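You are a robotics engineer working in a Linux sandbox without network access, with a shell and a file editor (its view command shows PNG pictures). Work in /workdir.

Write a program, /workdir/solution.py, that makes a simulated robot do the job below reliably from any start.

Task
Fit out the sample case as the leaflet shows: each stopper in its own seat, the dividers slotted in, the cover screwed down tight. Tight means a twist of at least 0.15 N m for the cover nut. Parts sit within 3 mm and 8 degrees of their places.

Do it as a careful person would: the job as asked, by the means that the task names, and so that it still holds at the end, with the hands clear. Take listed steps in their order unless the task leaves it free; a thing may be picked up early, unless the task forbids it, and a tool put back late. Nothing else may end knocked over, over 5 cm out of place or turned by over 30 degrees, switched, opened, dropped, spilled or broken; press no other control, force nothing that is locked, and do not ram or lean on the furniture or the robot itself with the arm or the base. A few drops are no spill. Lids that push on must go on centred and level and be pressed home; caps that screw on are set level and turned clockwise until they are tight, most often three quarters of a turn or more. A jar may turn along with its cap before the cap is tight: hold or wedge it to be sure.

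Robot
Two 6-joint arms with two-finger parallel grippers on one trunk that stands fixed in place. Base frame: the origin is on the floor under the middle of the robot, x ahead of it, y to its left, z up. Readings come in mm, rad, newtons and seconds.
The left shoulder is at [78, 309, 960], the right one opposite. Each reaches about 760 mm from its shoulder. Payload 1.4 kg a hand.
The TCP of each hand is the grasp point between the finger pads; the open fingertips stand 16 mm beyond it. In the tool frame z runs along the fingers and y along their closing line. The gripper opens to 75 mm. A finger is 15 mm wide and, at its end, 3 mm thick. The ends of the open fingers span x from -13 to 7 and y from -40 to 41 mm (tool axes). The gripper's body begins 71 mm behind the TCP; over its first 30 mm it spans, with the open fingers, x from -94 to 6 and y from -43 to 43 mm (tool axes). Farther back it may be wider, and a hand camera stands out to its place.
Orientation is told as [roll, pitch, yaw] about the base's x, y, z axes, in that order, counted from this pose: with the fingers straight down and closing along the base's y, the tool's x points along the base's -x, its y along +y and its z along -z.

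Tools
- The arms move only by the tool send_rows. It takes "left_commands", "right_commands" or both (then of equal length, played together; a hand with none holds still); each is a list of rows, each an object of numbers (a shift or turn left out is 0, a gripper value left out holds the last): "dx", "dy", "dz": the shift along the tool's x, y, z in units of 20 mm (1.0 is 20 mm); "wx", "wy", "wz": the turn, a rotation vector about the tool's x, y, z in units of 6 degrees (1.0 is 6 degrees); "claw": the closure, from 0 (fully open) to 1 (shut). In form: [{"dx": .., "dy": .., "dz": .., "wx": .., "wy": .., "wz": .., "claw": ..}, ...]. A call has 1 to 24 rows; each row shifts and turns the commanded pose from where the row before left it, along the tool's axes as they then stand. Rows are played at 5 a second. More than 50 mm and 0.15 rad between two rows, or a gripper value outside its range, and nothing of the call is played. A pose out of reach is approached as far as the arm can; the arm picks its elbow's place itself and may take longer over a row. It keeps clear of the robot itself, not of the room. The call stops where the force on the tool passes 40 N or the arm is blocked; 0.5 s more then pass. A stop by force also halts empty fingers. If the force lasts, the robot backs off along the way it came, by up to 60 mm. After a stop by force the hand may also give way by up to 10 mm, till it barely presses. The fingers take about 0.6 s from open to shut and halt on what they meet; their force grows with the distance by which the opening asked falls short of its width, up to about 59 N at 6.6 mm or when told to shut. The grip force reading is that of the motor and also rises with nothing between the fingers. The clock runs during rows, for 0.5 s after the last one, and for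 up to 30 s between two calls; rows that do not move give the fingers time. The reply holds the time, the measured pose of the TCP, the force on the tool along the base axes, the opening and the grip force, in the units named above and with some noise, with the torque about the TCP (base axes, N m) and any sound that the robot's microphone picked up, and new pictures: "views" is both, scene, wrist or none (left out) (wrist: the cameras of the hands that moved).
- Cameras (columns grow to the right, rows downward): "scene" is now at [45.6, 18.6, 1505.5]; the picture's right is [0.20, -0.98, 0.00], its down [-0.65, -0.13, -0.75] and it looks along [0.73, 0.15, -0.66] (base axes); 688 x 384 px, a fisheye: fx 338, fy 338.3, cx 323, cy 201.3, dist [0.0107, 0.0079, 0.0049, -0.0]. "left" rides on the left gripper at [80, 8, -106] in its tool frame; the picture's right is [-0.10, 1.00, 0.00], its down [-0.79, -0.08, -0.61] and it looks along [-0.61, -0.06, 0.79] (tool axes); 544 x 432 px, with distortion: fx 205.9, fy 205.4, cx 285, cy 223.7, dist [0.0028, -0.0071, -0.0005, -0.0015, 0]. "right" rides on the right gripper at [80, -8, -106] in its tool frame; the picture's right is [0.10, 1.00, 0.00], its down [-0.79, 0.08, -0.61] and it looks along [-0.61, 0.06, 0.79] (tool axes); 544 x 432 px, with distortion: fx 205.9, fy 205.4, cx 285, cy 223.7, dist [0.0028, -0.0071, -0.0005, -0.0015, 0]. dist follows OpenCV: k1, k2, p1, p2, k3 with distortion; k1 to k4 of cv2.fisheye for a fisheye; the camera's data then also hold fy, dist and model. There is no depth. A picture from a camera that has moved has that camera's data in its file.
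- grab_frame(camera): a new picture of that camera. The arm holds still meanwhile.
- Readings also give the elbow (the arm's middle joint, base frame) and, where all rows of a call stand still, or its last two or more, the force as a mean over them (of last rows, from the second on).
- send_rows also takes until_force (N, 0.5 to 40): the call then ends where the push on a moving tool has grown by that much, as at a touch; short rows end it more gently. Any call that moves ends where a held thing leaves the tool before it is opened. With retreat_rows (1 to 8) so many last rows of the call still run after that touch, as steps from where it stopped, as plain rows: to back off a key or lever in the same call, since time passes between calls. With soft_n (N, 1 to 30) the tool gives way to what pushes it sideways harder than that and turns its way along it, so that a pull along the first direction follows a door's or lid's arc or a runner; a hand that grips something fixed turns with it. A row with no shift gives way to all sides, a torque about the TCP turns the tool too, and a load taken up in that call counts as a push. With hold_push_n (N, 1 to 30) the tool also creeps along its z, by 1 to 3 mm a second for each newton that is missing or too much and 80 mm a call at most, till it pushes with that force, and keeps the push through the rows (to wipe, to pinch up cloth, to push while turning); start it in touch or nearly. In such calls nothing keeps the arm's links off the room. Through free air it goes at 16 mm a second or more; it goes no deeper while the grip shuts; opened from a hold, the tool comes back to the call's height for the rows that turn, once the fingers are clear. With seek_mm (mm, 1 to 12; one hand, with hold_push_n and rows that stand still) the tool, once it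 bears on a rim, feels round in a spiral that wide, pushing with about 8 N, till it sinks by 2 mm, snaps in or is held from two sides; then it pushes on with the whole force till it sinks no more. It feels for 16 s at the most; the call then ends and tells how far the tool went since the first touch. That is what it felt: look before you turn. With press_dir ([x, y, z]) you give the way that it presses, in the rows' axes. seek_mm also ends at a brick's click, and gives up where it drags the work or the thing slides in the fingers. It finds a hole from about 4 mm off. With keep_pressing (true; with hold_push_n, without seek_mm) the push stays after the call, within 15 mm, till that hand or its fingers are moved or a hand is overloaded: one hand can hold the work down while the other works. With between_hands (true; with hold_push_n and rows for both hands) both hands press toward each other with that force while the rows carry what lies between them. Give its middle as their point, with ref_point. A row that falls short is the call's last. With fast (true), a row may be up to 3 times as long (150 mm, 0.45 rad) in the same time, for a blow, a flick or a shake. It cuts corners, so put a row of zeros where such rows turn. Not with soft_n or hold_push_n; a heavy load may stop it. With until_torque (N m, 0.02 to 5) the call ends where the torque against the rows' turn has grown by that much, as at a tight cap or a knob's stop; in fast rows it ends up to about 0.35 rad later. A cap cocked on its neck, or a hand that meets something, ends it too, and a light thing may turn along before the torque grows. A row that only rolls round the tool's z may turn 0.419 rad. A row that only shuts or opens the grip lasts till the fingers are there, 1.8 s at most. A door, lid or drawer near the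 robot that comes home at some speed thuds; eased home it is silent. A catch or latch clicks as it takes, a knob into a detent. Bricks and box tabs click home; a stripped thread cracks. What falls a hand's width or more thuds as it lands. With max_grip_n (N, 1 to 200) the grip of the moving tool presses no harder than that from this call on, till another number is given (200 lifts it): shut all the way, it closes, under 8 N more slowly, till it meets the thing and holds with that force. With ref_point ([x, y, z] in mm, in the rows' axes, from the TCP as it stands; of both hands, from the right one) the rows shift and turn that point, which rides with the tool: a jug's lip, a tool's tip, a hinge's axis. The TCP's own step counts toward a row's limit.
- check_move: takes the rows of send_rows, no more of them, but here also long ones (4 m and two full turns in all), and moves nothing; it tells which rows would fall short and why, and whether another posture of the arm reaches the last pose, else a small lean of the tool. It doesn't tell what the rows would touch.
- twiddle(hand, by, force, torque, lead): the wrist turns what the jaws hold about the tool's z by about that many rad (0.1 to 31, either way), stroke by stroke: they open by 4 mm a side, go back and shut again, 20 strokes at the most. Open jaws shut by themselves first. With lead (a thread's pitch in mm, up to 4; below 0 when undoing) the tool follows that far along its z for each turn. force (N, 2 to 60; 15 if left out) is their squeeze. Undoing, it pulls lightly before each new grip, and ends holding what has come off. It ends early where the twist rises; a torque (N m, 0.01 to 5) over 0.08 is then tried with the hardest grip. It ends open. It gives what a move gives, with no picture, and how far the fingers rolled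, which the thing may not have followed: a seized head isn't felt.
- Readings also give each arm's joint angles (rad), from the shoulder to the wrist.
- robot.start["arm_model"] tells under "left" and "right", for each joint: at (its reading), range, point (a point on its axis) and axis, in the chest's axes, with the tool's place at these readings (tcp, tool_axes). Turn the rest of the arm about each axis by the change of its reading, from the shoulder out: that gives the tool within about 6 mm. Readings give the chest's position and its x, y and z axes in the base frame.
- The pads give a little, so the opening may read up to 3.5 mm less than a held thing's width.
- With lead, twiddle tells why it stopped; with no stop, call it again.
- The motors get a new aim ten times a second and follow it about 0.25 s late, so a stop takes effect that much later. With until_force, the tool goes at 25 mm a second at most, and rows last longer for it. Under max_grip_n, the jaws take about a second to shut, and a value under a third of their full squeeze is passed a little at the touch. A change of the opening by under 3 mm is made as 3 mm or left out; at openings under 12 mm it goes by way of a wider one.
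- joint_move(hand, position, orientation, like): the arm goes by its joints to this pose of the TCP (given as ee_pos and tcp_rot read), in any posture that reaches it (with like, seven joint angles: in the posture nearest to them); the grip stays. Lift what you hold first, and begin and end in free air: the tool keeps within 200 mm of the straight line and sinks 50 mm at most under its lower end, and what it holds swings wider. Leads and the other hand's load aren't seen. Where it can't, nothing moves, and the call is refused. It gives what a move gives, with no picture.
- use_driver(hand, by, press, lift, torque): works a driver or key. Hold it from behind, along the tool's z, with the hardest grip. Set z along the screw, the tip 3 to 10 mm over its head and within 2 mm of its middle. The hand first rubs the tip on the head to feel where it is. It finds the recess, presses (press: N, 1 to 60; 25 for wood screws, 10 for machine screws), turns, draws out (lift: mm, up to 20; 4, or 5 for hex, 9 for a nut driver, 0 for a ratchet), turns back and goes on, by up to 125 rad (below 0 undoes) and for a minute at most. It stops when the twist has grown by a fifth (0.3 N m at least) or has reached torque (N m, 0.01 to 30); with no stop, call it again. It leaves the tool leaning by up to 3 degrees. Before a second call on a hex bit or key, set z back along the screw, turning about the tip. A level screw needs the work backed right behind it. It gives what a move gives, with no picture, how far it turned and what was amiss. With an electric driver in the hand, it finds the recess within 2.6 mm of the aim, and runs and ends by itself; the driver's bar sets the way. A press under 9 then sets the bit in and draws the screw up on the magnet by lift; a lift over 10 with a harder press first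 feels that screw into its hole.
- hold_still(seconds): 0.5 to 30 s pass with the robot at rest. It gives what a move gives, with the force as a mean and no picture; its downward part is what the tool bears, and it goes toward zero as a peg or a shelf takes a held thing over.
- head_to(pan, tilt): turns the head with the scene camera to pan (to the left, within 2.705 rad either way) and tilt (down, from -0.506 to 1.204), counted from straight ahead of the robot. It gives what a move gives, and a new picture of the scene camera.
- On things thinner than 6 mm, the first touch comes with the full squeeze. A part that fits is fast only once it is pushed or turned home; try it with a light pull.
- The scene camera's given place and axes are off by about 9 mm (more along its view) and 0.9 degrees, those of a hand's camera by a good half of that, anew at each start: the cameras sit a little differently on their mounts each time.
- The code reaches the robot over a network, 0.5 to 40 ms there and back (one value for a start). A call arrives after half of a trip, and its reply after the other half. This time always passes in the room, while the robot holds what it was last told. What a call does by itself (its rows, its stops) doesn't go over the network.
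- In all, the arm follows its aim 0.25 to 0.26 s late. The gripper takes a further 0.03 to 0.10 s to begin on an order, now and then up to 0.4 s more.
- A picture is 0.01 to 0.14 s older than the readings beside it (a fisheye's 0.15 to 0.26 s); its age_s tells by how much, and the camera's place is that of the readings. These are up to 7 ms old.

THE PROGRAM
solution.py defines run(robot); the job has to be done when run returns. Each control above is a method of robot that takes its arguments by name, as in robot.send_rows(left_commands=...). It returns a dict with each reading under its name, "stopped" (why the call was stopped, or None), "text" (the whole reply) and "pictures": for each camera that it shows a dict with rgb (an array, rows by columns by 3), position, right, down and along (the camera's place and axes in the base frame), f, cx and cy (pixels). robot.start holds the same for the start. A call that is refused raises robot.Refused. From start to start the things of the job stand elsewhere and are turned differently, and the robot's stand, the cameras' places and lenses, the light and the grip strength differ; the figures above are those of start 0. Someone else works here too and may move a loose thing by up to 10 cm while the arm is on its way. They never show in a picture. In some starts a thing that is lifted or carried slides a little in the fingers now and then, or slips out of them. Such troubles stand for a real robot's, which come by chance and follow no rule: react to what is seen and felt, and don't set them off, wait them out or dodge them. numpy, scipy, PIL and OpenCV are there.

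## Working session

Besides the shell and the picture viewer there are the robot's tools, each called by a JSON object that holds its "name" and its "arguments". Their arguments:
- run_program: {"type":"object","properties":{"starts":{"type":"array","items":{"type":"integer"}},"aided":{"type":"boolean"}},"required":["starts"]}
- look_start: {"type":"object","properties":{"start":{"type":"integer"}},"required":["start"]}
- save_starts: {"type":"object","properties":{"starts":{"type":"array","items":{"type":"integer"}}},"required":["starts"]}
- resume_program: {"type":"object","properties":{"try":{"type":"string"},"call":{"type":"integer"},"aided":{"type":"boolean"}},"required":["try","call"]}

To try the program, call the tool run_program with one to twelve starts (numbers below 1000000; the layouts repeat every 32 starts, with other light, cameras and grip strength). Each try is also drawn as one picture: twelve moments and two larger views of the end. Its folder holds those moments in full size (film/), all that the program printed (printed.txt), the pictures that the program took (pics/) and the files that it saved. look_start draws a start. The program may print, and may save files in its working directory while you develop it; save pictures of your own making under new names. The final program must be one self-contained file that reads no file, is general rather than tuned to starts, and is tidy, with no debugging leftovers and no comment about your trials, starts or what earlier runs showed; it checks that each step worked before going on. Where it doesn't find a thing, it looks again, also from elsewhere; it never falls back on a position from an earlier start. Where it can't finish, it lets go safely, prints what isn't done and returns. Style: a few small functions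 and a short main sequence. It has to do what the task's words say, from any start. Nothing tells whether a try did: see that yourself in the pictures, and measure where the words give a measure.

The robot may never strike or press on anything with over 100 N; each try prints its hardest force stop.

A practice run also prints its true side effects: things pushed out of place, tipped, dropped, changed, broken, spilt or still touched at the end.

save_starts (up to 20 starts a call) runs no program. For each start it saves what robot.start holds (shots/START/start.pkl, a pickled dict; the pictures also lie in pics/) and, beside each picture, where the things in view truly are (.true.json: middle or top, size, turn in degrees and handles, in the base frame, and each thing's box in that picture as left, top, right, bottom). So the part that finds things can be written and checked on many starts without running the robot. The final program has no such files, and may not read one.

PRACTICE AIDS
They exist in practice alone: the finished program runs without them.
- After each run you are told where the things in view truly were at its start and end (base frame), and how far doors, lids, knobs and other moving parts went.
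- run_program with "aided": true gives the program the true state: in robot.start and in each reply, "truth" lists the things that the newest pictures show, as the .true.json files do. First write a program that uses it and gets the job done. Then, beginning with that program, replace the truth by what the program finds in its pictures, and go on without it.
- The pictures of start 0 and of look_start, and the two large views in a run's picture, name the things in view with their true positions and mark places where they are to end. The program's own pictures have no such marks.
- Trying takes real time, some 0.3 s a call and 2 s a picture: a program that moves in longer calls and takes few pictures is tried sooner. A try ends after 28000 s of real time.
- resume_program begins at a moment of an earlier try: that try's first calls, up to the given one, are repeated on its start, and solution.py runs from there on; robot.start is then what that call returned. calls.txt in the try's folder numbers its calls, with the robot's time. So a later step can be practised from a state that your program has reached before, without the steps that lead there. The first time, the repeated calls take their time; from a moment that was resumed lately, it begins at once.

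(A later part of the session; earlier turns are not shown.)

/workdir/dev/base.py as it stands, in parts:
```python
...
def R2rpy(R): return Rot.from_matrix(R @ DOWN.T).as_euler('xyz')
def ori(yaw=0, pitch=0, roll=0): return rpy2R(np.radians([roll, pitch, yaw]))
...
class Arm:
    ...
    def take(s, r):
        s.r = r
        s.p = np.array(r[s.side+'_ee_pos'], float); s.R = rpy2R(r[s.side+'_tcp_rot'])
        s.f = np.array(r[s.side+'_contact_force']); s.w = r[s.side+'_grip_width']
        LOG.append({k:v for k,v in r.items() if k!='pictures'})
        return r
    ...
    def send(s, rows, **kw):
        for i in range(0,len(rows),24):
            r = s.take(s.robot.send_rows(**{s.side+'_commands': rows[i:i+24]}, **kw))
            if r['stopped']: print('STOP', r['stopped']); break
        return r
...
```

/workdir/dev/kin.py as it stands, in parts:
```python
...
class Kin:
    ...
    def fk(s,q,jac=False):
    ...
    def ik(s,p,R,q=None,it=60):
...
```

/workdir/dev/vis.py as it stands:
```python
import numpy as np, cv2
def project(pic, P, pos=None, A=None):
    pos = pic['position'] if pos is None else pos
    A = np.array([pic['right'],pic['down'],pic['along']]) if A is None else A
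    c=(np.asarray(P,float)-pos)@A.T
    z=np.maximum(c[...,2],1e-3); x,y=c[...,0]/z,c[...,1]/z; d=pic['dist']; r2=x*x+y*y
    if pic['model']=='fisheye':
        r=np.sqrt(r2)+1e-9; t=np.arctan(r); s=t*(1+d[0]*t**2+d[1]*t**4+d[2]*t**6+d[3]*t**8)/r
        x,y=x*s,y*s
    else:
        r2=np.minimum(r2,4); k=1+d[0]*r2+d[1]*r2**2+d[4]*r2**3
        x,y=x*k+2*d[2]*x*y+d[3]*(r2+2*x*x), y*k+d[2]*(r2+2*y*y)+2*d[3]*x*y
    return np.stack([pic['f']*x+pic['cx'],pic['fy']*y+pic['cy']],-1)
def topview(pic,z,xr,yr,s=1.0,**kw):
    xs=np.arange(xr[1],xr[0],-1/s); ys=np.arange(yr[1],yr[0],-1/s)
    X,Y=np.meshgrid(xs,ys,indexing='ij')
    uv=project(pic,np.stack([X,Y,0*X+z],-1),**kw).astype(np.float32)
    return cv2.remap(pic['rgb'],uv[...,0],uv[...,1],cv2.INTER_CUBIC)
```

View /workdir/tmp/a.png

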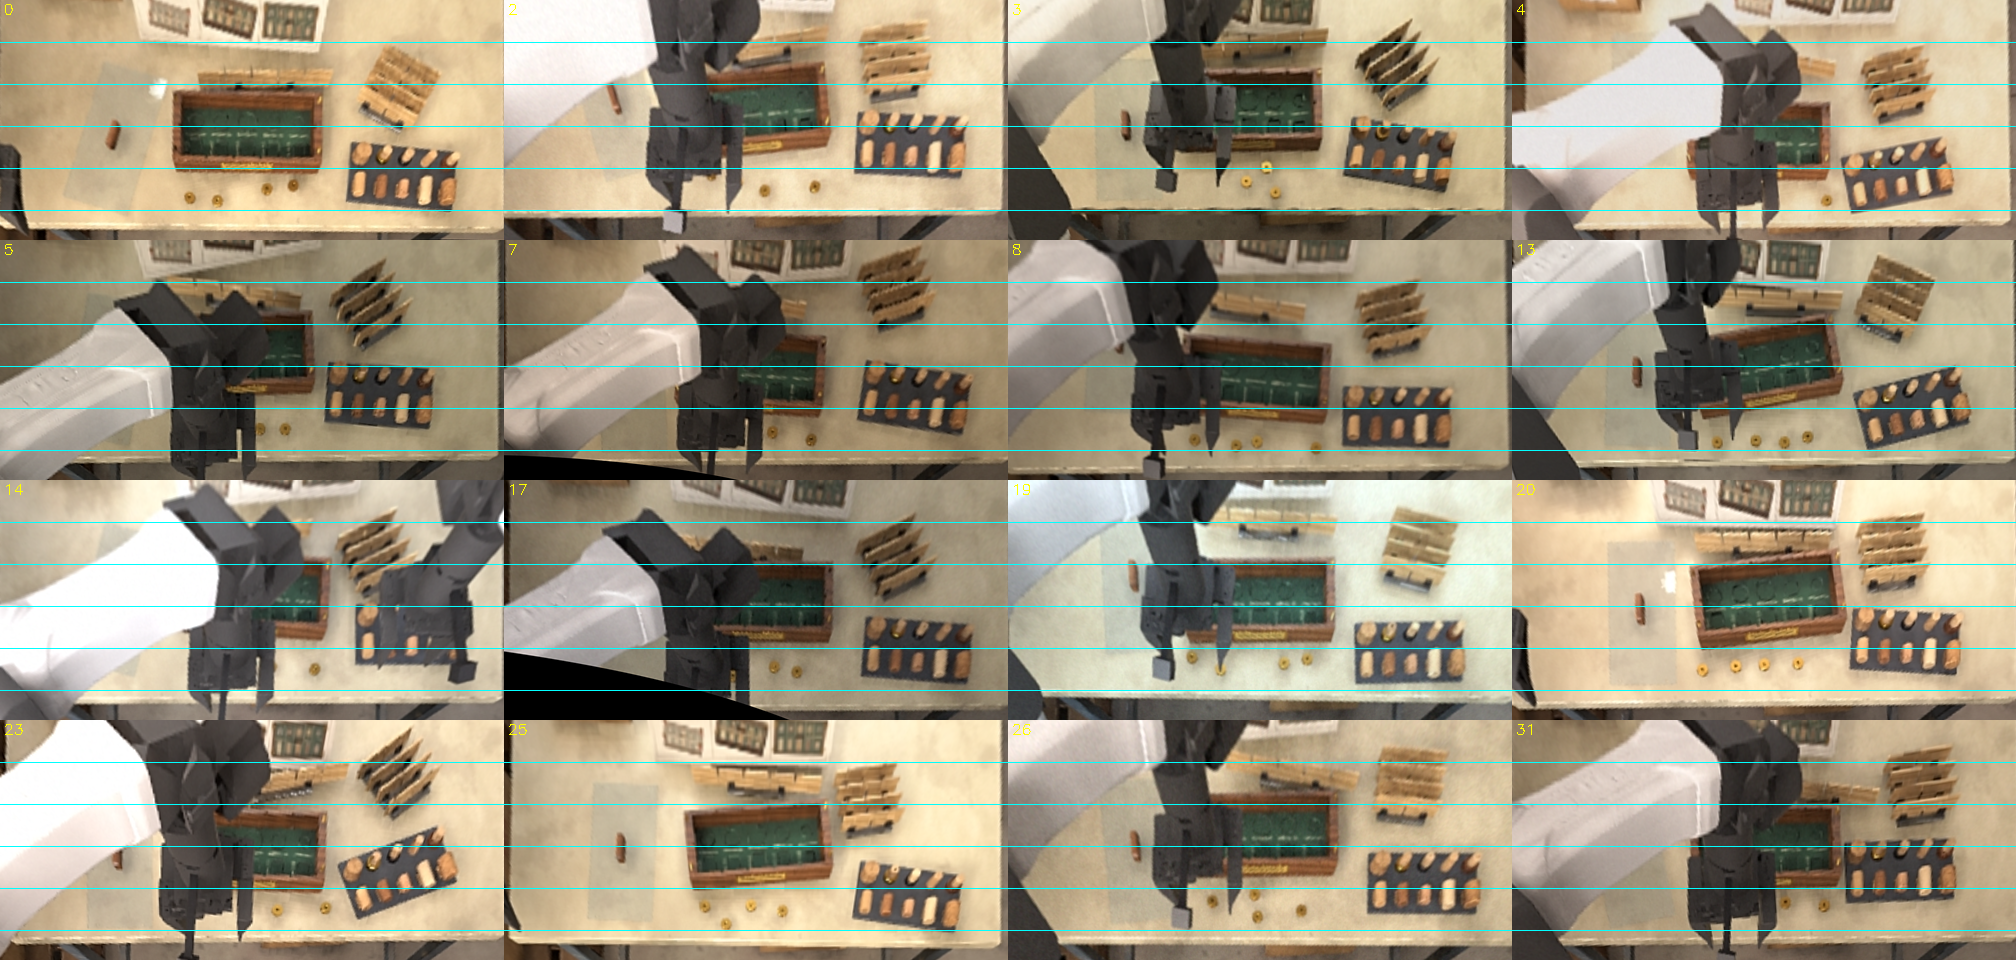

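```bash
cd /workdir
cat > tmp/ov.py <<'EOF'
import sys; sys.path.insert(0,'dev')
from vis import *; import pickle
ims=[]
for n in ['a8','b4','a10','b3','a1','a9']:
    d=pickle.load(open(f'runs/005_start0/{n}.pkl','rb')); pic=list(d['pictures'].values())[0]
    im=cv2.resize(pic['rgb'][:,:,::-1],None,fx=1.25,fy=1.25)
    c=np.array([582,12,0]) if n[0]=='a' else np.array([586,9,0])
    for z in (740,790):
        P=np.array([[-78,-166,z],[78,-166,z],[78,166,z],[-78,166,z]])+c
        for i in range(4):
            uv=project(pic,np.linspace(P[i],P[(i+1)%4],30))
            cv2.polylines(im,[np.int32((uv+.5)*1.25)],False,(0,255,255),1)
    ims.append(im[::-1,::-1])
cv2.imwrite('tmp/a.png',np.vstack([np.hstack(ims[i:i+3]) for i in (0,3)]))
EOF
python3 tmp/ov.py
```

```text
/workdir/tmp/ov.py:12: RuntimeWarning: invalid value encountered in cast
  cv2.polylines(im,[np.int32((uv+.5)*1.25)],False,(0,255,255),1)
```

View /workdir/tmp/a.png

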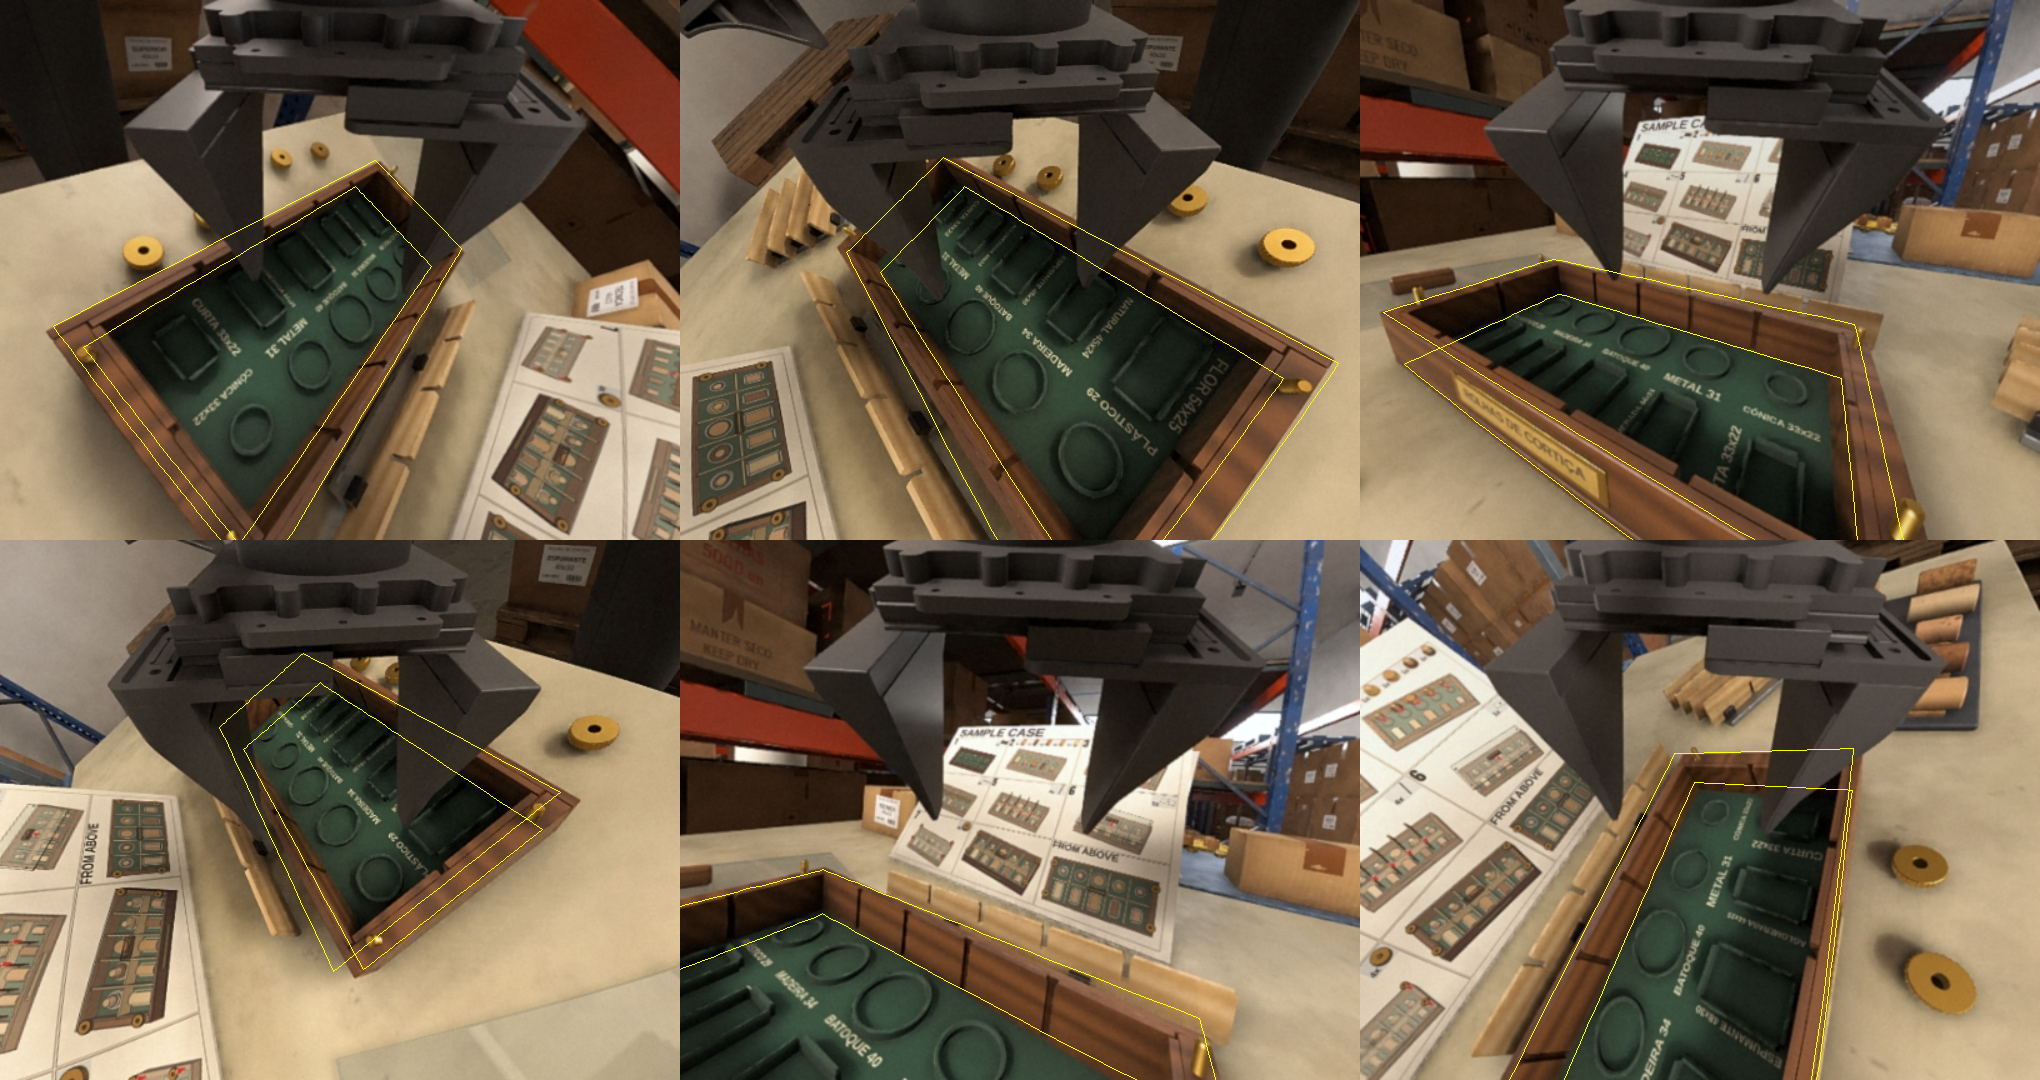

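```bash
cd /workdir && cat > dev/e6.py <<'EOF'
def aim(side, p, tilt, roll=0, az=None):
    b=np.array([60,300 if side=='left' else -300])
    if az is None: az=np.degrees(np.arctan2(p[1]-b[1],p[0]-b[0]))
    return ori(az,-tilt)@Rot.from_euler('z',-roll,degrees=True).as_matrix()
IDX=[0,1,3,4,5,6]
LAG=np.array([[4.5,19,9,9,9,9],[-4,-22,-13,-11,-9,-9]])/1000
def run(robot):
    rng=np.random.default_rng(0); D=[]
    side='right'; a=Arm(robot,side); K=Kin(robot.start,side)
    p=np.array([500,-30,850.]); cR=aim(side,p,30,0); cp=p
    q0,_=K.ik(p,cR,it=200)
    a.take(robot.joint_move(hand=side,position=list(map(float,p)),orientation=list(map(float,R2rpy(cR)))))
    r=a.send([{}]*2)
    def play(qs):
        nonlocal cp,cR
        rows=[]
        for q in qs:
            p1,R1=K.fk(q); rows+=a.rows(cp,cR,p1,R1,step=49,turn=.14); cp,cR=p1,R1
        r=a.send(rows)
        return K.ik(a.p,a.R,np.array(r[side+'_joint angles'])[IDX])[0],np.array(r[side+'_joint angles'])[IDX]
    mid=LAG.mean(0)
    for joints in ([3],[2],[0],[4],[0,1,2,3,4,5]):
        m=np.zeros(6); m[joints]=1
        for back,n,wait in ((.008,1,1),(.016,1,1),(.016,3,1),(.03,3,1),(.016,6,1)):
            for i in range(7):
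                qt=q0+m*rng.uniform(-1,1,6)*.004
                qb=qt+m*(LAG[1]-back)+(1-m)*mid; qe=qt+m*LAG[0]+(1-m)*mid; qs=qt+m*(LAG[0]-back)+(1-m)*mid
                seq=[qb,qb]+[qs+(qe-qs)*(k+1)/n for k in range(n)]+[qe]*wait
                q,qr=play(seq)
                D.append(dict(j=tuple(joints),v=(back,n,wait),e=qr-qt,ep=a.p-K.fk(qt)[0]))
    pickle.dump(D,open('D.pkl','wb'))
EOF
(cat dev/base.py; sed -n '4,$p' dev/kin.py; cat dev/e6.py) > solution.py
cat > tmp/an2.py <<'EOF'
import sys; sys.path.insert(0,'dev')
from kin import *
np.set_printoptions(suppress=True,precision=1,linewidth=200)
D=pickle.load(open('runs/007_start0/D.pkl','rb')); st=pickle.load(open('shots/0/start.pkl','rb'))
K={s:Kin(st,s) for s in ('left','right')}
T=[];E=[]
for d in D:
    J=K[d['side']].fk(d['q2'],True)[2]
    T.append(J[:3].T@d['f']/1000+J[3:].T@d['m']); E.append(d['qc']-d['q2'])
T=np.array(T);E=np.array(E)
for j in range(6): print(j,np.polyfit(E[:,j],T[:,j],1),np.corrcoef(E[:,j],T[:,j])[0,1])
EOF
python3 tmp/an2.py
```

```text
0 [-19.3  -0. ] -0.36775090680843775
1 [-5.6  0.1] -0.2237029454247796
2 [-40.8   0. ] -0.7322943781709481
3 [-9.2  0. ] -0.1973133645924806
4 [-1.  0.] -0.0833382608998383
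5 [-2.7 -0. ] -0.3260396973472986
```

{"name": "run_program", "arguments": {"starts": [0], "aided": true}}

```text
start 0: the program ran to its end; ended at 304 s after 177 calls; force stops 0; side effects: none; picture: runs/009_start0/film.png
truly, at the start (base frame, mm): sample case middle [582.0, 12.0, 770.0], turned -90.0 degrees; long wine cork middle [457.0, -399.0, 760.0], turned -95.0 degrees; natural wine cork middle [470.0, -246.0, 760.0], turned -95.0 degrees; fat sparkling cork middle [452.0, -450.0, 763.0], turned -95.0 degrees; dark granule cork middle [465.0, -297.0, 759.0], turned -95.0 degrees; short wine cork middle [461.0, -348.0, 759.0], turned -95.0 degrees; plastic-top stopper middle [533.0, -354.0, 764.0], turned -95.0 degrees; wood-top stopper middle [524.0, -456.0, 765.0], turned -95.0 degrees; jar bung middle [542.0, -253.0, 760.0], turned -95.0 degrees; metal-top stopper middle [537.0, -303.0, 764.0], turned -95.0 degrees; tapered flask cork middle [528.0, -405.0, 764.0], turned -95.0 degrees; long divider middle [705.0, -27.0, 766.0], turned -88.0 degrees; short divider middle [642.0, -307.0, 766.0], turned -118.0 degrees; short divider middle [673.0, -324.0, 766.0], turned -118.0 degrees; short divider middle [705.0, -341.0, 766.0], turned -118.0 degrees; short divider middle [737.0, -358.0, 766.0], turned -118.0 degrees
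truly, at the end (base frame, mm): sample case middle [582.0, 12.0, 770.0], turned -90.0 degrees; natural wine cork middle [470.0, -246.0, 760.0], turned -95.0 degrees; dark granule cork middle [465.0, -297.0, 759.0], turned -95.0 degrees; jar bung middle [542.0, -253.0, 760.0], turned -95.0 degrees; metal-top stopper middle [537.0, -303.0, 764.0], turned -95.0 degrees; long divider middle [705.0, -27.0, 766.0], turned -88.0 degrees; short divider middle [642.0, -307.0, 766.0], turned -118.0 degrees; short divider middle [673.0, -324.0, 766.0], turned -118.0 degrees; short divider middle [705.0, -341.0, 766.0], turned -118.0 degrees; short divider middle [737.0, -358.0, 766.0], turned -118.0 degrees; case cover middle [581.0, 321.0, 753.0], turned -17.0 degrees; cover nut middle [441.0, 145.0, 746.0], turned -85.0 degrees; cover nut middle [434.0, 80.0, 746.0], turned -91.0 degrees; cover nut middle [463.0, -35.0, 746.0], turned -109.0 degrees; cover nut middle [471.0, -96.0, 746.0], turned -80.0 degrees; stopper board middle [497.0, -351.0, 746.0], turned -95.0 degrees
```

```bash
cd /workdir; python3 -c "
import pickle,glob,numpy as np
np.set_printoptions(suppress=True,precision=1,linewidth=200)
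D=pickle.load(open(sorted(glob.glob('runs/*/D.pkl'))[-1],'rb'))
for i in range(0,len(D),7):
    G=D[i+1:i+7]; e=1000*np.array([d['e'] for d in G])[:,list(G[0]['j'])]; ep=np.array([d['ep'] for d in G])
    print(G[0]['j'],G[0]['v'],e.mean(0),e.std(0),'mm',ep.std(0))
"
```

```text
(3,) (0.008, 1, 1) [-0.5] [5.1] mm [0.6 0.4 0.3]
(3,) (0.016, 1, 1) [-7.5] [3.5] mm [0.8 0.6 0.4]
(3,) (0.016, 3, 1) [-8.] [2.6] mm [0.5 0.3 0.2]
(3,) (0.03, 3, 1) [-6.6] [5.9] mm [0.9 0.6 0.7]
(3,) (0.016, 6, 1) [-5.2] [5.2] mm [1.  0.5 0.5]
(2,) (0.008, 1, 1) [-3.8] [1.8] mm [0.4 0.3 0.6]
(2,) (0.016, 1, 1) [-5.4] [4.] mm [0.7 0.4 0.9]
(2,) (0.016, 3, 1) [-7.6] [4.2] mm [1.  0.5 1.1]
(2,) (0.03, 3, 1) [-4.4] [4.] mm [1.2 0.7 1.4]
(2,) (0.016, 6, 1) [-3.7] [4.7] mm [1.2 0.7 1.5]
(0,) (0.008, 1, 1) [-3.] [1.8] mm [0.5 0.8 0.1]
(0,) (0.016, 1, 1) [-6.6] [1.5] mm [0.5 0.6 0.4]
(0,) (0.016, 3, 1) [-3.4] [2.7] mm [0.7 1.2 0.1]
(0,) (0.03, 3, 1) [1.3] [1.] mm [0.2 0.3 0.1]
(0,) (0.016, 6, 1) [-1.9] [1.6] mm [0.4 0.6 0.1]
(4,) (0.008, 1, 1) [-1.9] [1.6] mm [0.4 0.4 0.6]
(4,) (0.016, 1, 1) [-2.1] [1.9] mm [0.1 0.1 0. ]
(4,) (0.016, 3, 1) [-0.7] [2.1] mm [0.2 0.3 0. ]
(4,) (0.03, 3, 1) [-0.8] [2.4] mm [0.2 0.3 0.2]
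(4,) (0.016, 6, 1) [-3.9] [1.] mm [0.2 0.1 0. ]
(0, 1, 2, 3, 4, 5) (0.008, 1, 1) [ 2.1  6.4 -8.   0.3 -1.2  5.7] [ 1.8  2.6 12.4  6.1  2.8  2.3] mm [2.4 1.2 2.4]
(0, 1, 2, 3, 4, 5) (0.016, 1, 1) [ -0.4   4.  -11.3   2.7  -2.9   3.2] [2.8 4.  6.8 5.8 1.  2.5] mm [1.3 1.  1.2]
(0, 1, 2, 3, 4, 5) (0.016, 3, 1) [  1.3   1.1 -11.8   2.   -3.2   4. ] [3.  3.8 5.8 6.  2.6 2.5] mm [1.5 1.1 1.8]
(0, 1, 2, 3, 4, 5) (0.03, 3, 1) [  3.3   3.5 -15.4   1.7  -2.4   6. ] [2.6 5.  9.7 6.9 1.7 2.1] mm [1.2 0.9 1.1]
(0, 1, 2, 3, 4, 5) (0.016, 6, 1) [  1.3   5.7 -14.4   2.2  -0.7   5.6] [1.9 2.3 3.3 4.4 2.2 2.6] mm [0.6 1.2 0.9]
```

```bash
cd /workdir
mkdir -p src && cat > src/10_arm.py <<'EOF'
import cv2
import numpy as np
from scipy.ndimage import gaussian_filter1d, map_coordinates
from scipy.spatial import ConvexHull
from scipy.spatial.transform import Rotation

TABLE = 740.0
DOWN = np.diag([-1.0, 1.0, -1.0])
JOINTS = [0, 1, 3, 4, 5, 6]
LAG = np.array([4.5, 21, 14, 11, 9, 8]) / 1000     # how far a sliding joint trails its command
BIAS = np.array([0, -2, -2, -2, 0, 0]) / 1000


class Trouble(Exception):
    """A step that could not be done."""


def frame(p=(0, 0, 0), R=np.eye(3)):
    T = np.eye(4)
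    T[:3, :3], T[:3, 3] = R, p
    return T


def turn(v):
    return cv2.Rodrigues(np.asarray(v, float))[0]


def angle(R):
    return Rotation.from_matrix(R[:3, :3]).as_rotvec()


def flat(x, y, z, yaw=0.0):
    return frame((x, y, z), turn((0, 0, np.radians(yaw))))


def heading(v):
    return np.degrees(np.arctan2(v[1], v[0]))


def put(T, points):
    return np.asarray(points, float) @ T[:3, :3].T + T[:3, 3]


def moved(T, shift):
    return frame(T[:3, 3] + shift, T[:3, :3])


def tool(p, azimuth, lean, roll=0.0):
    """The hand at p, its fingers leaning from straight down toward the azimuth."""
    R = turn((0, 0, np.radians(azimuth))) @ turn((0, -np.radians(lean), 0)) @ DOWN
    return frame(p, R @ turn((0, 0, -np.radians(roll))))


def between(A, B, s):
    return frame(A[:3, 3] + s * (B[:3, 3] - A[:3, 3]), A[:3, :3] @ turn(s * angle(A[:3, :3].T @ B[:3, :3])))


inv = np.linalg.inv
norm = np.linalg.norm


class Arm:
    def __init__(self, robot, side):
        self.robot, self.side = robot, side
        model, chest = robot.start["arm_model"][side], np.array(robot.start["chest position"])
        self.at, self.range = np.array(model["at"])[JOINTS], np.array(model["range"])[JOINTS]
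        self.points, self.axes = np.array(model["point"])[JOINTS] + chest, np.array(model["axis"])[JOINTS]
        self.axes /= norm(self.axes, axis=1)[:, None]
        self.rest = frame(np.array(model["tcp"]) + chest, turn(angle(np.array(model["tool_axes"]).T)))
        self.q = self.at
        self.read(robot.start)
        self.aim = self.reading

    def fk(self, q):
        """The tool's pose and its Jacobian."""
        T, axes, points = np.eye(4), [], []
        for axis, point, change in zip(self.axes, self.points, q - self.at):
            axes.append(T[:3, :3] @ axis)
            points.append(put(T, point))
            R = turn(axis * change)
            T = T @ frame(point - R @ point, R)
        T = T @ self.rest
        return T, np.vstack([np.cross(axes, T[:3, 3] - points).T, np.transpose(axes)])

    def ik(self, goal, q):
        """Joint angles for a pose, and by how many mm they miss it."""
        for _ in range(40):
            T, J = self.fk(q)
            miss = np.r_[goal[:3, 3] - T[:3, 3], 200 * cv2.Rodrigues(goal[:3, :3] @ T[:3, :3].T)[0].ravel()]
            if norm(miss) < 0.02:
                break
            J[3:] *= 200
            step = np.linalg.solve(J.T @ J + 25 * np.eye(6), J.T @ miss)
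            q = np.clip(q + step * min(1, 0.4 / np.abs(step).max()), self.low, self.high)
        return q, norm(miss)

    low = property(lambda s: np.maximum(s.range[:, 0] + 0.04, [-9, -9, 0.42, -9, -9, -9]))
    high = property(lambda s: s.range[:, 1] - 0.04)

    def read(self, reply):
        R = Rotation.from_euler("xyz", reply[self.side + "_tcp_rot"]).as_matrix() @ DOWN
        self.reading = frame(reply[self.side + "_ee_pos"], R)
        self.q = np.array(reply[self.side + "_joint angles"])[JOINTS]
        self.opening = reply[self.side + "_grip_width"]
        self.reply = reply

    def sync(self):
        """Makes the commanded pose known by commanding the present one outright."""
        rpy = Rotation.from_matrix(self.reading[:3, :3] @ DOWN).as_euler("xyz")
        self.aim = self.reading
        self.read(self.robot.joint_move(hand=self.side, position=self.aim[:3, 3].tolist(), orientation=rpy.tolist()))

    def play(self, commands, claw=None, **options):
        """Plays joint commands, one a row."""
        rows = []
        for q in commands:
            start, goal = self.aim, self.fk(q)[0]
            whole = inv(start) @ goal
            n = int(max(norm(whole[:3, 3]) / 48, norm(angle(whole)) / 0.14)) + 1
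            for k in range(n):
                pose = between(start, goal, (k + 1) / n)
                step, self.aim = inv(self.aim) @ pose, pose
                values = np.r_[step[:3, 3] / 20, np.degrees(angle(step)) / 6].tolist()
                rows.append(dict(zip(("dx", "dy", "dz", "wx", "wy", "wz"), values)))
        if claw is not None:
            rows[0]["claw"] = float(claw)
        for k in range(0, len(rows), 24):
            self.read(self.robot.send_rows(**{self.side + "_commands": rows[k:k + 24]}, **options))
            if self.reply["stopped"]:
                print("stopped:", self.reply["stopped"])
                self.sync()
                return False
        return True

    def follow(self, path, **options):
        """Follows a path of joint angles, commanding ahead by what friction holds back."""
        path = np.array(path)
        way = np.clip(np.diff(np.vstack([self.q, path]), axis=0) / 0.004, -1, 1)
        commands = list(path + BIAS + way * LAG)
        return self.play(commands + commands[-1:], **options)

    def glide(self, *goals, step=30.0, **options):
        start, path = self.reading, [self.q]
        for goal in goals:
            whole = inv(start) @ goal
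            n = int(max(norm(whole[:3, 3]), 280 * norm(angle(whole))) / step) + 1
            for k in range(n):
                q, miss = self.ik(between(start, goal, (k + 1) / n), path[-1])
                path.append(q)
            if miss > 1: print("miss", miss, goal[:3, 3])
            start = goal
        return self.follow(path[1:], **options)
EOF
cat > dev/e7.py <<'EOF'
import pickle
np.set_printoptions(suppress=True,precision=1,linewidth=200)
def run(robot):
    A={s:Arm(robot,s) for s in ('left','right')}
    for a in A.values(): a.sync()
    out=[]
    def shot(a,tag):
        r=robot.grab_frame(camera=a.side); out.append(dict(tag=tag,side=a.side,pic=r['pictures'][a.side],q=a.q,T=a.reading,w=a.opening,truth=r.get('truth')))
    def go(a,p,lean,roll=0,az=None,tag=None,claw=None):
        if az is None: az=heading(np.array(p)-a.points[0])
        T=tool(p,az,lean,roll)
        q,m=a.ik(T,a.q)
        if m>1: print('unreachable',p,lean,roll,m); return
        n=int(np.abs(q-a.q).max()/0.1)+2
        a.follow(np.linspace(a.q,q,n+1)[1:],claw=claw); a.glide(T)
        print(a.side,p,a.reading[:3,3]-p,np.degrees(angle(a.reading@inv(T))))
        if tag: shot(a,tag)
    L,R=A['left'],A['right']
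    go(L,[380,420,950],10); go(R,[380,-420,950],10)
    r=robot.head_to(pan=0,tilt=0.9); r=robot.grab_frame(camera='scene'); out.append(dict(tag='scene',side='scene',pic=r['pictures']['scene'],truth=r.get('truth')))
    tr={t['name']:np.array(t['centre']) for t in r['truth']}
    c=tr['sample case']-[582,12,770]
    for a,s in ((R,-1),(L,1)):
        go(a,[480,s*420,860],10)
        for claw in (0,.25,.5,.75,1):
            a.play([a.q]*5,claw=claw); shot(a,'claw')
        go(a,[480,s*300,900],10,claw=0)
        for p,lean,roll,az in (([540,s*150,900],25,0,None),([580,s*100,850],32,0,None),([570,s*20,840],32,0,None),([620,s*140,835],35,0,None),([550,s*80,835],30,0,0),
              ([560,s*130,850],15,-s*90,None),([575,s*110,830],22,-s*100,None),([560,s*50,835],22,-s*100,None),([540,s*-10,835],25,-s*60,None),([550,s*-20,840],28,s*60,None),
              ([560,s*50,835],22,s*100,None),([590,s*140,835],20,s*100,None),([530,s*130,835],12,s*50,None),([500,s*100,835],15,0,None),([530,s*180,830],30,0,-s*60),([560,s*180,840],40,0,-s*70)):
            go(a,np.array(p)+c,lean,roll,az,'case')
        go(a,[460,s*60,860],10); go(a,[450,s*80,810],5,tag='nut'); go(a,[440,s*80,810],0,s*70,tag='nut'); go(a,[430,s*60,800],25,tag='nut')
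        go(a,[480,s*300,900],10)
        if s<0:
            b=tr['plastic-top stopper']*[1,1,0]
            for p,lean,roll in (([-10,0,860],12,0),([-40,60,825],10,0),([-40,-60,825],10,0),([0,0,830],30,0),([-70,80,815],30,0),([-70,-70,815],30,0),([-30,0,830],5,90),([-30,0,830],5,-90),([20,70,825],22,0),([20,-70,825],22,0)):
                go(a,b+p,lean,roll,tag='tray')
            for p,lean,roll in (([640,-320,840],40,0),([660,-320,830],35,90),([660,-320,830],35,-90),([620,-300,830],35,45),([680,-200,850],45,90),([680,-120,850],48,100),([670,-100,860],50,50)):
                go(a,p,lean,roll,tag='rack')
        else:
            for p,lean,roll in (([560,320,880],22,0),([560,320,800],22,0),([480,300,800],5,0),([560,320,810],10,90),([560,320,810],10,-90),([640,320,810],38,0)):
                go(a,p,lean,roll,tag='cover')
            go(a,[560,300,880],22)
            for p,lean,roll in (([680,120,860],48,-100),): go(a,p,lean,roll,tag='rack')
        go(a,[480,s*400,920],10)
    pickle.dump(out,open('shots.pkl','wb'))
EOF
cat src/10_arm.py dev/e7.py > solution.py
```

```text
(no output)
```

{"name": "run_program", "arguments": {"starts": [0,4], "aided": true}}

```text
start 0: the program ran to its end; ended at 280 s after 236 calls; force stops 0; side effects: none; picture: runs/010_start0/film.png
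truly, at the start (base frame, mm): sample case middle [582.0, 12.0, 770.0], turned -90.0 degrees; long wine cork middle [457.0, -399.0, 760.0], turned -95.0 degrees; natural wine cork middle [470.0, -246.0, 760.0], turned -95.0 degrees; fat sparkling cork middle [452.0, -450.0, 763.0], turned -95.0 degrees; dark granule cork middle [465.0, -297.0, 759.0], turned -95.0 degrees; short wine cork middle [461.0, -348.0, 759.0], turned -95.0 degrees; plastic-top stopper middle [533.0, -354.0, 764.0], turned -95.0 degrees; wood-top stopper middle [524.0, -456.0, 765.0], turned -95.0 degrees; jar bung middle [542.0, -253.0, 760.0], turned -95.0 degrees; metal-top stopper middle [537.0, -303.0, 764.0], turned -95.0 degrees; tapered flask cork middle [528.0, -405.0, 764.0], turned -95.0 degrees; long divider middle [705.0, -27.0, 766.0], turned -88.0 degrees; short divider middle [642.0, -307.0, 766.0], turned -118.0 degrees; short divider middle [673.0, -324.0, 766.0], turned -118.0 degrees; short divider middle [705.0, -341.0, 766.0], turned -118.0 degrees; short divider middle [737.0, -358.0, 766.0], turned -118.0 degrees
truly, at the end (base frame, mm): sample case middle [582.0, 12.0, 770.0], turned -90.0 degrees; long wine cork middle [457.0, -399.0, 760.0], turned -95.0 degrees; natural wine cork middle [470.0, -246.0, 760.0], turned -95.0 degrees; fat sparkling cork middle [452.0, -450.0, 763.0], turned -95.0 degrees; dark granule cork middle [465.0, -297.0, 759.0], turned -95.0 degrees; short wine cork middle [461.0, -348.0, 759.0], turned -95.0 degrees; plastic-top stopper middle [533.0, -354.0, 764.0], turned -95.0 degrees; wood-top stopper middle [524.0, -456.0, 765.0], turned -95.0 degrees; jar bung middle [542.0, -253.0, 760.0], turned -95.0 degrees; metal-top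 stopper middle [537.0, -303.0, 764.0], turned -95.0 degrees; tapered flask cork middle [528.0, -405.0, 764.0], turned -95.0 degrees; long divider middle [705.0, -27.0, 766.0], turned -88.0 degrees; short divider middle [642.0, -307.0, 766.0], turned -118.0 degrees; short divider middle [673.0, -324.0, 766.0], turned -118.0 degrees; short divider middle [705.0, -341.0, 766.0], turned -118.0 degrees; short divider middle [737.0, -358.0, 766.0], turned -118.0 degrees
 0.2 -0.9] [-0.2  0.   0.1]
right [ 463. -424.  815.] [0.8 0.1 0.4] [ 0.1 -0.4  0.3]
right [ 503. -354.  830.] [-0.2 -0.8  1. ] [ 0.1  0.  -0.2]
right [ 503. -354.  830.] [-0.6  1.  -0.2] [0.  0.  0.2]
right [ 553. -284.  825.] [1.1 0.  2.5] [ 0.1 -0.4  0. ]
right [ 553. -424.  825.] [-1.  -0.6 -0.9] [ 0.1  0.2 -0.1]
right [640, -320, 840] [ 0.  -0.1  1.6] [-0.  -0.1 -0.1]
right [660, -320, 830] [ 0.3 -1.2  2.6] [ 0.3 -0.2 -0.3]
right [660, -320, 830] [0.5 2.1 2.7] [-0.2 -0.2  0.3]
right [620, -300, 830] [-0.3 -0.1 -2.9] [ 0.1  0.4 -0.3]
right [680, -200, 850] [-0.5 -0.3  2.2] [ 0.2  0.  -0.1]
right [680, -120, 850] [-0.2  2.7  5. ] [ 0.4 -0.2 -0.1]
right [670, -100, 860] [ 1.7 -1.6  8.3] [ 0.3 -0.7 -0.1]
right [480, -400, 920] [1.1 3.  1.6] [ 0.1 -0.2  0.1]
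left [480, 420, 860] [-0.9  0.9 -0.7] [ 0. -0.  0.]
left [480, 300, 900] [-2.7 -1.8 -3. ] [ 0.1  0.5 -0.1]
left [540. 150. 900.] [ 1.9 -1.   5.1] [-0.1 -0.1 -0.1]
left [580. 100. 850.] [ 2.1 -0.1  2.5] [ 0.  -0.3  0.2]
left [570.  20. 840.] [ 2.6 -0.3  3.8] [-0.3 -0.5  0.1]
left [620. 140. 835.] [ 1.7 -1.1 -5.5] [ 0.3  0.6 -0.2]
left [550.  80. 835.] [-0.4  0.  -2.3] [ 0.1  0.2 -0.2]
left [560. 130. 850.] [ 0.7 -0.9  3.2] [-0.1 -0.3 -0.1]
left [575. 110. 830.] [-0.4  1.4 -5.6] [0.1 0.4 0.1]
left [560.  50. 835.] [ 0.2 -0.9  1.9] [-0.2 -0.2  0. ]
left [540. -10. 835.] [0.5 1.  2.7] [-0.3 -0.4  0.1]
left [550. -20. 840.] [-0.1 -1.1  4.3] [-0.1 -0.5 -0. ]
left [560.  50. 835.] [-2.7  0.7 -5.8] [ 0.3  0.4 -0. ]
left [590. 140. 835.] [-2.2  1.1 -4. ] [ 0.1  0.4 -0.1]
left [530. 130. 835.] [-0.9  1.4 -0.8] [0.  0.2 0.1]
left [500. 100. 835.] [ 0.2  0.1 -3.4] [ 0.1  0.8 -0. ]
left [530. 180. 830.] [-0.4  0.1 -3.4] [ 0.   0.1 -0.2]
left [560. 180. 840.] [0.7 0.  0.2] [ 0.3 -0.2  0.1]
left [460, 60, 860] [-1.1  1.3  0.1] [0.  0.2 0.2]
left [450, 80, 810] [-0.4  0.8 -2.5] [0.  0.1 0.1]
left [440, 80, 810] [-1.6 -0.2 -3.5] [0.2 0.4 0.2]
left [430, 60, 800] [ 0.2  1.1 -1.6] [ 0.2 -0.  -0.1]
left [480, 300, 900] [-1.8  1.  -1.9] [-0.1  0.5  0.1]
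left [560, 320, 880] [ 1.5 -0.4  2.3] [ 0.  -0.2 -0. ]
left [560, 320, 800] [2.7 0.6 3. ] [ 0.  -0.6 -0. ]
left [480, 300, 800] [-0.1  1.3 -4.2] [-0.   0.3  0.1]
left [560, 320, 810] [0.4 0.4 1. ] [ 0.1 -0.4  0. ]
unreachable [560, 320, 810] 10 -90 556.7611619670453
left [640, 320, 810] [1.9 1.2 2.8] [ 0.  -0.5  0.2]
left [560, 300, 880] [ 0.1  1.1 -3.3] [0.1 0.2 0.2]
left [680, 120, 860] [0.4 1.1 0.3] [-0.1  0.2 -0.1]
left [480, 400, 920] [ 1.7 -1.   0.6] [ 0.1 -0.3  0.2]

start 4: the program ran to its end; ended at 285 s after 236 calls; force stops 0; side effects: none; picture: runs/010_start4/film.png
truly, at the start (base frame, mm): sample case middle [562.0, 15.0, 770.0], turned -91.0 degrees; long wine cork middle [464.0, -377.0, 760.0], turned -79.0 degrees; natural wine cork middle [436.0, -227.0, 760.0], turned -79.0 degrees; fat sparkling cork middle [473.0, -428.0, 763.0], turned -79.0 degrees; dark granule cork middle [445.0, -277.0, 759.0], turned -79.0 degrees; short wine cork middle [454.0, -327.0, 759.0], turned -79.0 degrees; plastic-top stopper middle [525.0, -314.0, 764.0], turned -79.0 degrees; wood-top stopper middle [544.0, -414.0, 765.0], turned -79.0 degrees; jar bung middle [506.0, -214.0, 760.0], turned -79.0 degrees; metal-top stopper middle [516.0, -264.0, 764.0], turned -79.0 degrees; tapered flask cork middle [534.0, -364.0, 764.0], turned -79.0 degrees; long divider middle [753.0, -19.0, 766.0], turned -99.0 degrees; short divider middle [649.0, -330.0, 766.0], turned -75.0 degrees; short divider middle [684.0, -321.0, 766.0], turned -75.0 degrees; short divider middle [718.0, -312.0, 766.0], turned -75.0 degrees; short divider middle [753.0, -303.0, 766.0], turned -75.0 degrees
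truly, at the end (base frame, mm): sample case middle [562.0, 15.0, 770.0], turned -91.0 degrees; long wine cork middle [464.0, -377.0, 760.0], turned -79.0 degrees; natural wine cork middle [436.0, -227.0, 760.0], turned -79.0 degrees; fat sparkling cork middle [473.0, -428.0, 763.0], turned -79.0 degrees; dark granule cork middle [445.0, -277.0, 759.0], turned -79.0 degrees; short wine cork middle [454.0, -327.0, 759.0], turned -79.0 degrees; plastic-top stopper middle [525.0, -314.0, 764.0], turned -79.0 degrees; wood-top stopper middle [544.0, -414.0, 765.0], turned -79.0 degrees; jar bung middle [506.0, -214.0, 760.0], turned -79.0 degrees; metal-top stopper middle [516.0, -264.0, 764.0], turned -79.0 degrees; tapered flask cork middle [534.0, -364.0, 764.0], turned -79.0 degrees; long divider middle [753.0, -19.0, 766.0], turned -99.0 degrees; short divider middle [649.0, -330.0, 766.0], turned -75.0 degrees; short divider middle [684.0, -321.0, 766.0], turned -75.0 degrees; short divider middle [718.0, -312.0, 766.0], turned -75.0 degrees; short divider middle [753.0, -303.0, 766.0], turned -75.0 degrees
-0.   0.  -0.2]
right [ 455. -384.  815.] [0.7 0.  0.8] [-0.3 -0.   0.2]
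right [ 495. -314.  830.] [0.  0.3 0.8] [ 0.1  0.  -0.1]
right [ 495. -314.  830.] [-0.2  0.1  0.5] [-0.4 -0.   0.1]
right [ 545. -244.  825.] [-0.4 -0.2  0.5] [ 0.1 -0.1  0.1]
right [ 545. -384.  825.] [-0.6 -1.5  1. ] [-0.1  0.  -0.2]
right [640, -320, 840] [-0.1  0.8  4.8] [-0.  -0.3 -0. ]
right [660, -320, 830] [ 1.4 -0.4  4.6] [ 0.2 -0.6  0. ]
right [660, -320, 830] [1.1 1.3 4.2] [-0.5 -0.7  0.2]
right [620, -300, 830] [-1.4 -1.4 -4.1] [-0.1  0.5 -0.1]
right [680, -200, 850] [ 0.6 -0.5  4.1] [ 0.3 -0.2 -0. ]
right [680, -120, 850] [-1.7  2.5  1.9] [ 0.2 -0.   0.4]
right [670, -100, 860] [ 1.1 -0.8  4.8] [ 0.1 -0.5 -0.2]
right [480, -400, 920] [-1.2  0.8 -2. ] [-0.1  0.5  0.1]
left [480, 420, 860] [0.7 1.4 1. ] [-0.  -0.3 -0.1]
left [480, 300, 900] [ 0.8 -0.6  1. ] [-0.  -0.4 -0.1]
left [520. 153. 900.] [0.  0.7 1.2] [-0.1 -0.1  0.1]
left [560. 103. 850.] [1.2 0.6 0.6] [-0.2 -0.3  0.1]
left [550.  23. 840.] [0.8 0.1 2. ] [-0.3 -0.2  0.1]
left [600. 143. 835.] [-1.4  0.6 -3.7] [0.2 0.3 0. ]
left [530.  83. 835.] [ 0.1 -0.1 -1.2] [-0.   0.1 -0.1]
left [540. 133. 850.] [-1.   0.4 -1.9] [ 0.2  0.2 -0.1]
left [555. 113. 830.] [-0.9  1.  -4.3] [ 0.   0.3 -0.1]
left [540.  53. 835.] [-1.9  0.4 -2.2] [-0.1  0.3 -0.1]
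left [520.  -7. 835.] [ 0.6 -0.1  2.8] [-0.3 -0.3 -0.1]
left [530. -17. 840.] [-1.2  0.2  2. ] [ 0.  -0.2 -0.1]
left [540.  53. 835.] [-1.6  0.7 -3.8] [0.2 0.3 0.1]
left [570. 143. 835.] [-0.7  0.2 -3.4] [ 0.2 -0.  -0. ]
left [510. 133. 835.] [ 0.4 -0.3  1.9] [-0.3 -0.2 -0.1]
left [480. 103. 835.] [-1.4  0.8 -3.9] [ 0.2  0.6 -0.1]
left [510. 183. 830.] [-1.5  0.5 -2.3] [0.3 0.2 0. ]
left [540. 183. 840.] [ 0.   0.8 -0.1] [ 0.4 -0.3 -0. ]
left [460, 60, 860] [ 0.4 -0.1  0.9] [-0.2 -0.1  0.1]
left [450, 80, 810] [ 1.8 -1.1  0.9] [-0.2 -0.1  0. ]
left [440, 80, 810] [-1.6  0.2 -2.2] [ 0.1  0.2 -0. ]
left [430, 60, 800] [1.2 0.9 0. ] [-0.  -0.2  0. ]
left [480, 300, 900] [-0.3  2.   0.7] [ 0.3 -0.3 -0.1]
left [560, 320, 880] [0.7 0.3 1.7] [ 0.3 -0.2 -0.1]
left [560, 320, 800] [ 1.3 -0.2  0.4] [ 0.1 -0.3 -0.2]
left [480, 300, 800] [-1.   0.5 -3.1] [ 0.   0.3 -0.1]
left [560, 320, 810] [-0.4  0.8  0.7] [ 0.3 -0.   0.1]
unreachable [560, 320, 810] 10 -90 556.4721324585671
left [640, 320, 810] [-1.9  0.   1.2] [-0.   0.1 -0.1]
left [560, 300, 880] [0.9 0.6 0.4] [-0.1 -0.3  0.1]
left [680, 120, 860] [0.6 0.2 2.7] [-0.2 -0.  -0.1]
left [480, 400, 920] [ 0.9  0.6 -0.8] [ 0.3 -0.1 -0.2]
```

```bash
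cd /workdir
cat > dev/zoom.py <<'EOF'
import cv2,numpy as np
def zoom(rgb,box,k,gain=1.0,grid=20,gamma=1.0):
    """box x0,y0,x1,y1 in pixel indices; ticks give pixel coordinates"""
    x0,y0,x1,y1=box
    im=np.clip(255*(rgb[y0:y1,x0:x1,::-1]*gain/255.)**gamma,0,255).astype(np.uint8)
    im=cv2.resize(im,None,fx=k,fy=k,interpolation=cv2.INTER_CUBIC)
    if grid:
        for x in range(-(-x0//grid)*grid,x1,grid):
            cv2.putText(im,str(x),(int((x-x0+.5)*k)-12,11),0,0.38,(0,255,255),1)
            for y in range(-(-y0//grid)*grid,y1,grid): cv2.circle(im,(int((x-x0+.5)*k),int((y-y0+.5)*k)),1,(0,255,255),-1)
        for y in range(-(-y0//grid)*grid,y1,grid): cv2.putText(im,str(y),(0,int((y-y0+.5)*k)+4),0,0.38,(0,255,255),1)
    return im
EOF
python3 -c "
import sys; sys.path.insert(0,'dev')
from zoom import *; import pickle
S=pickle.load(open('runs/010_start0/shots.pkl','rb'))
C=[s for s in S if s['tag']=='claw']
print([s['w'] for s in C])
ims=[zoom(C[i]['pic']['rgb'],(60,180,470,432),2.4,gamma=0.6) for i in (0,2,3,4)]
cv2.imwrite('tmp/a.png',np.vstack([np.hstack(ims[:2]),np.hstack(ims[2:])]))
"
```

```text
[75.0, 56.1, 38.1, 18.9, 0.0, 75.0, 56.1, 38.1, 18.9, 0.0]
```

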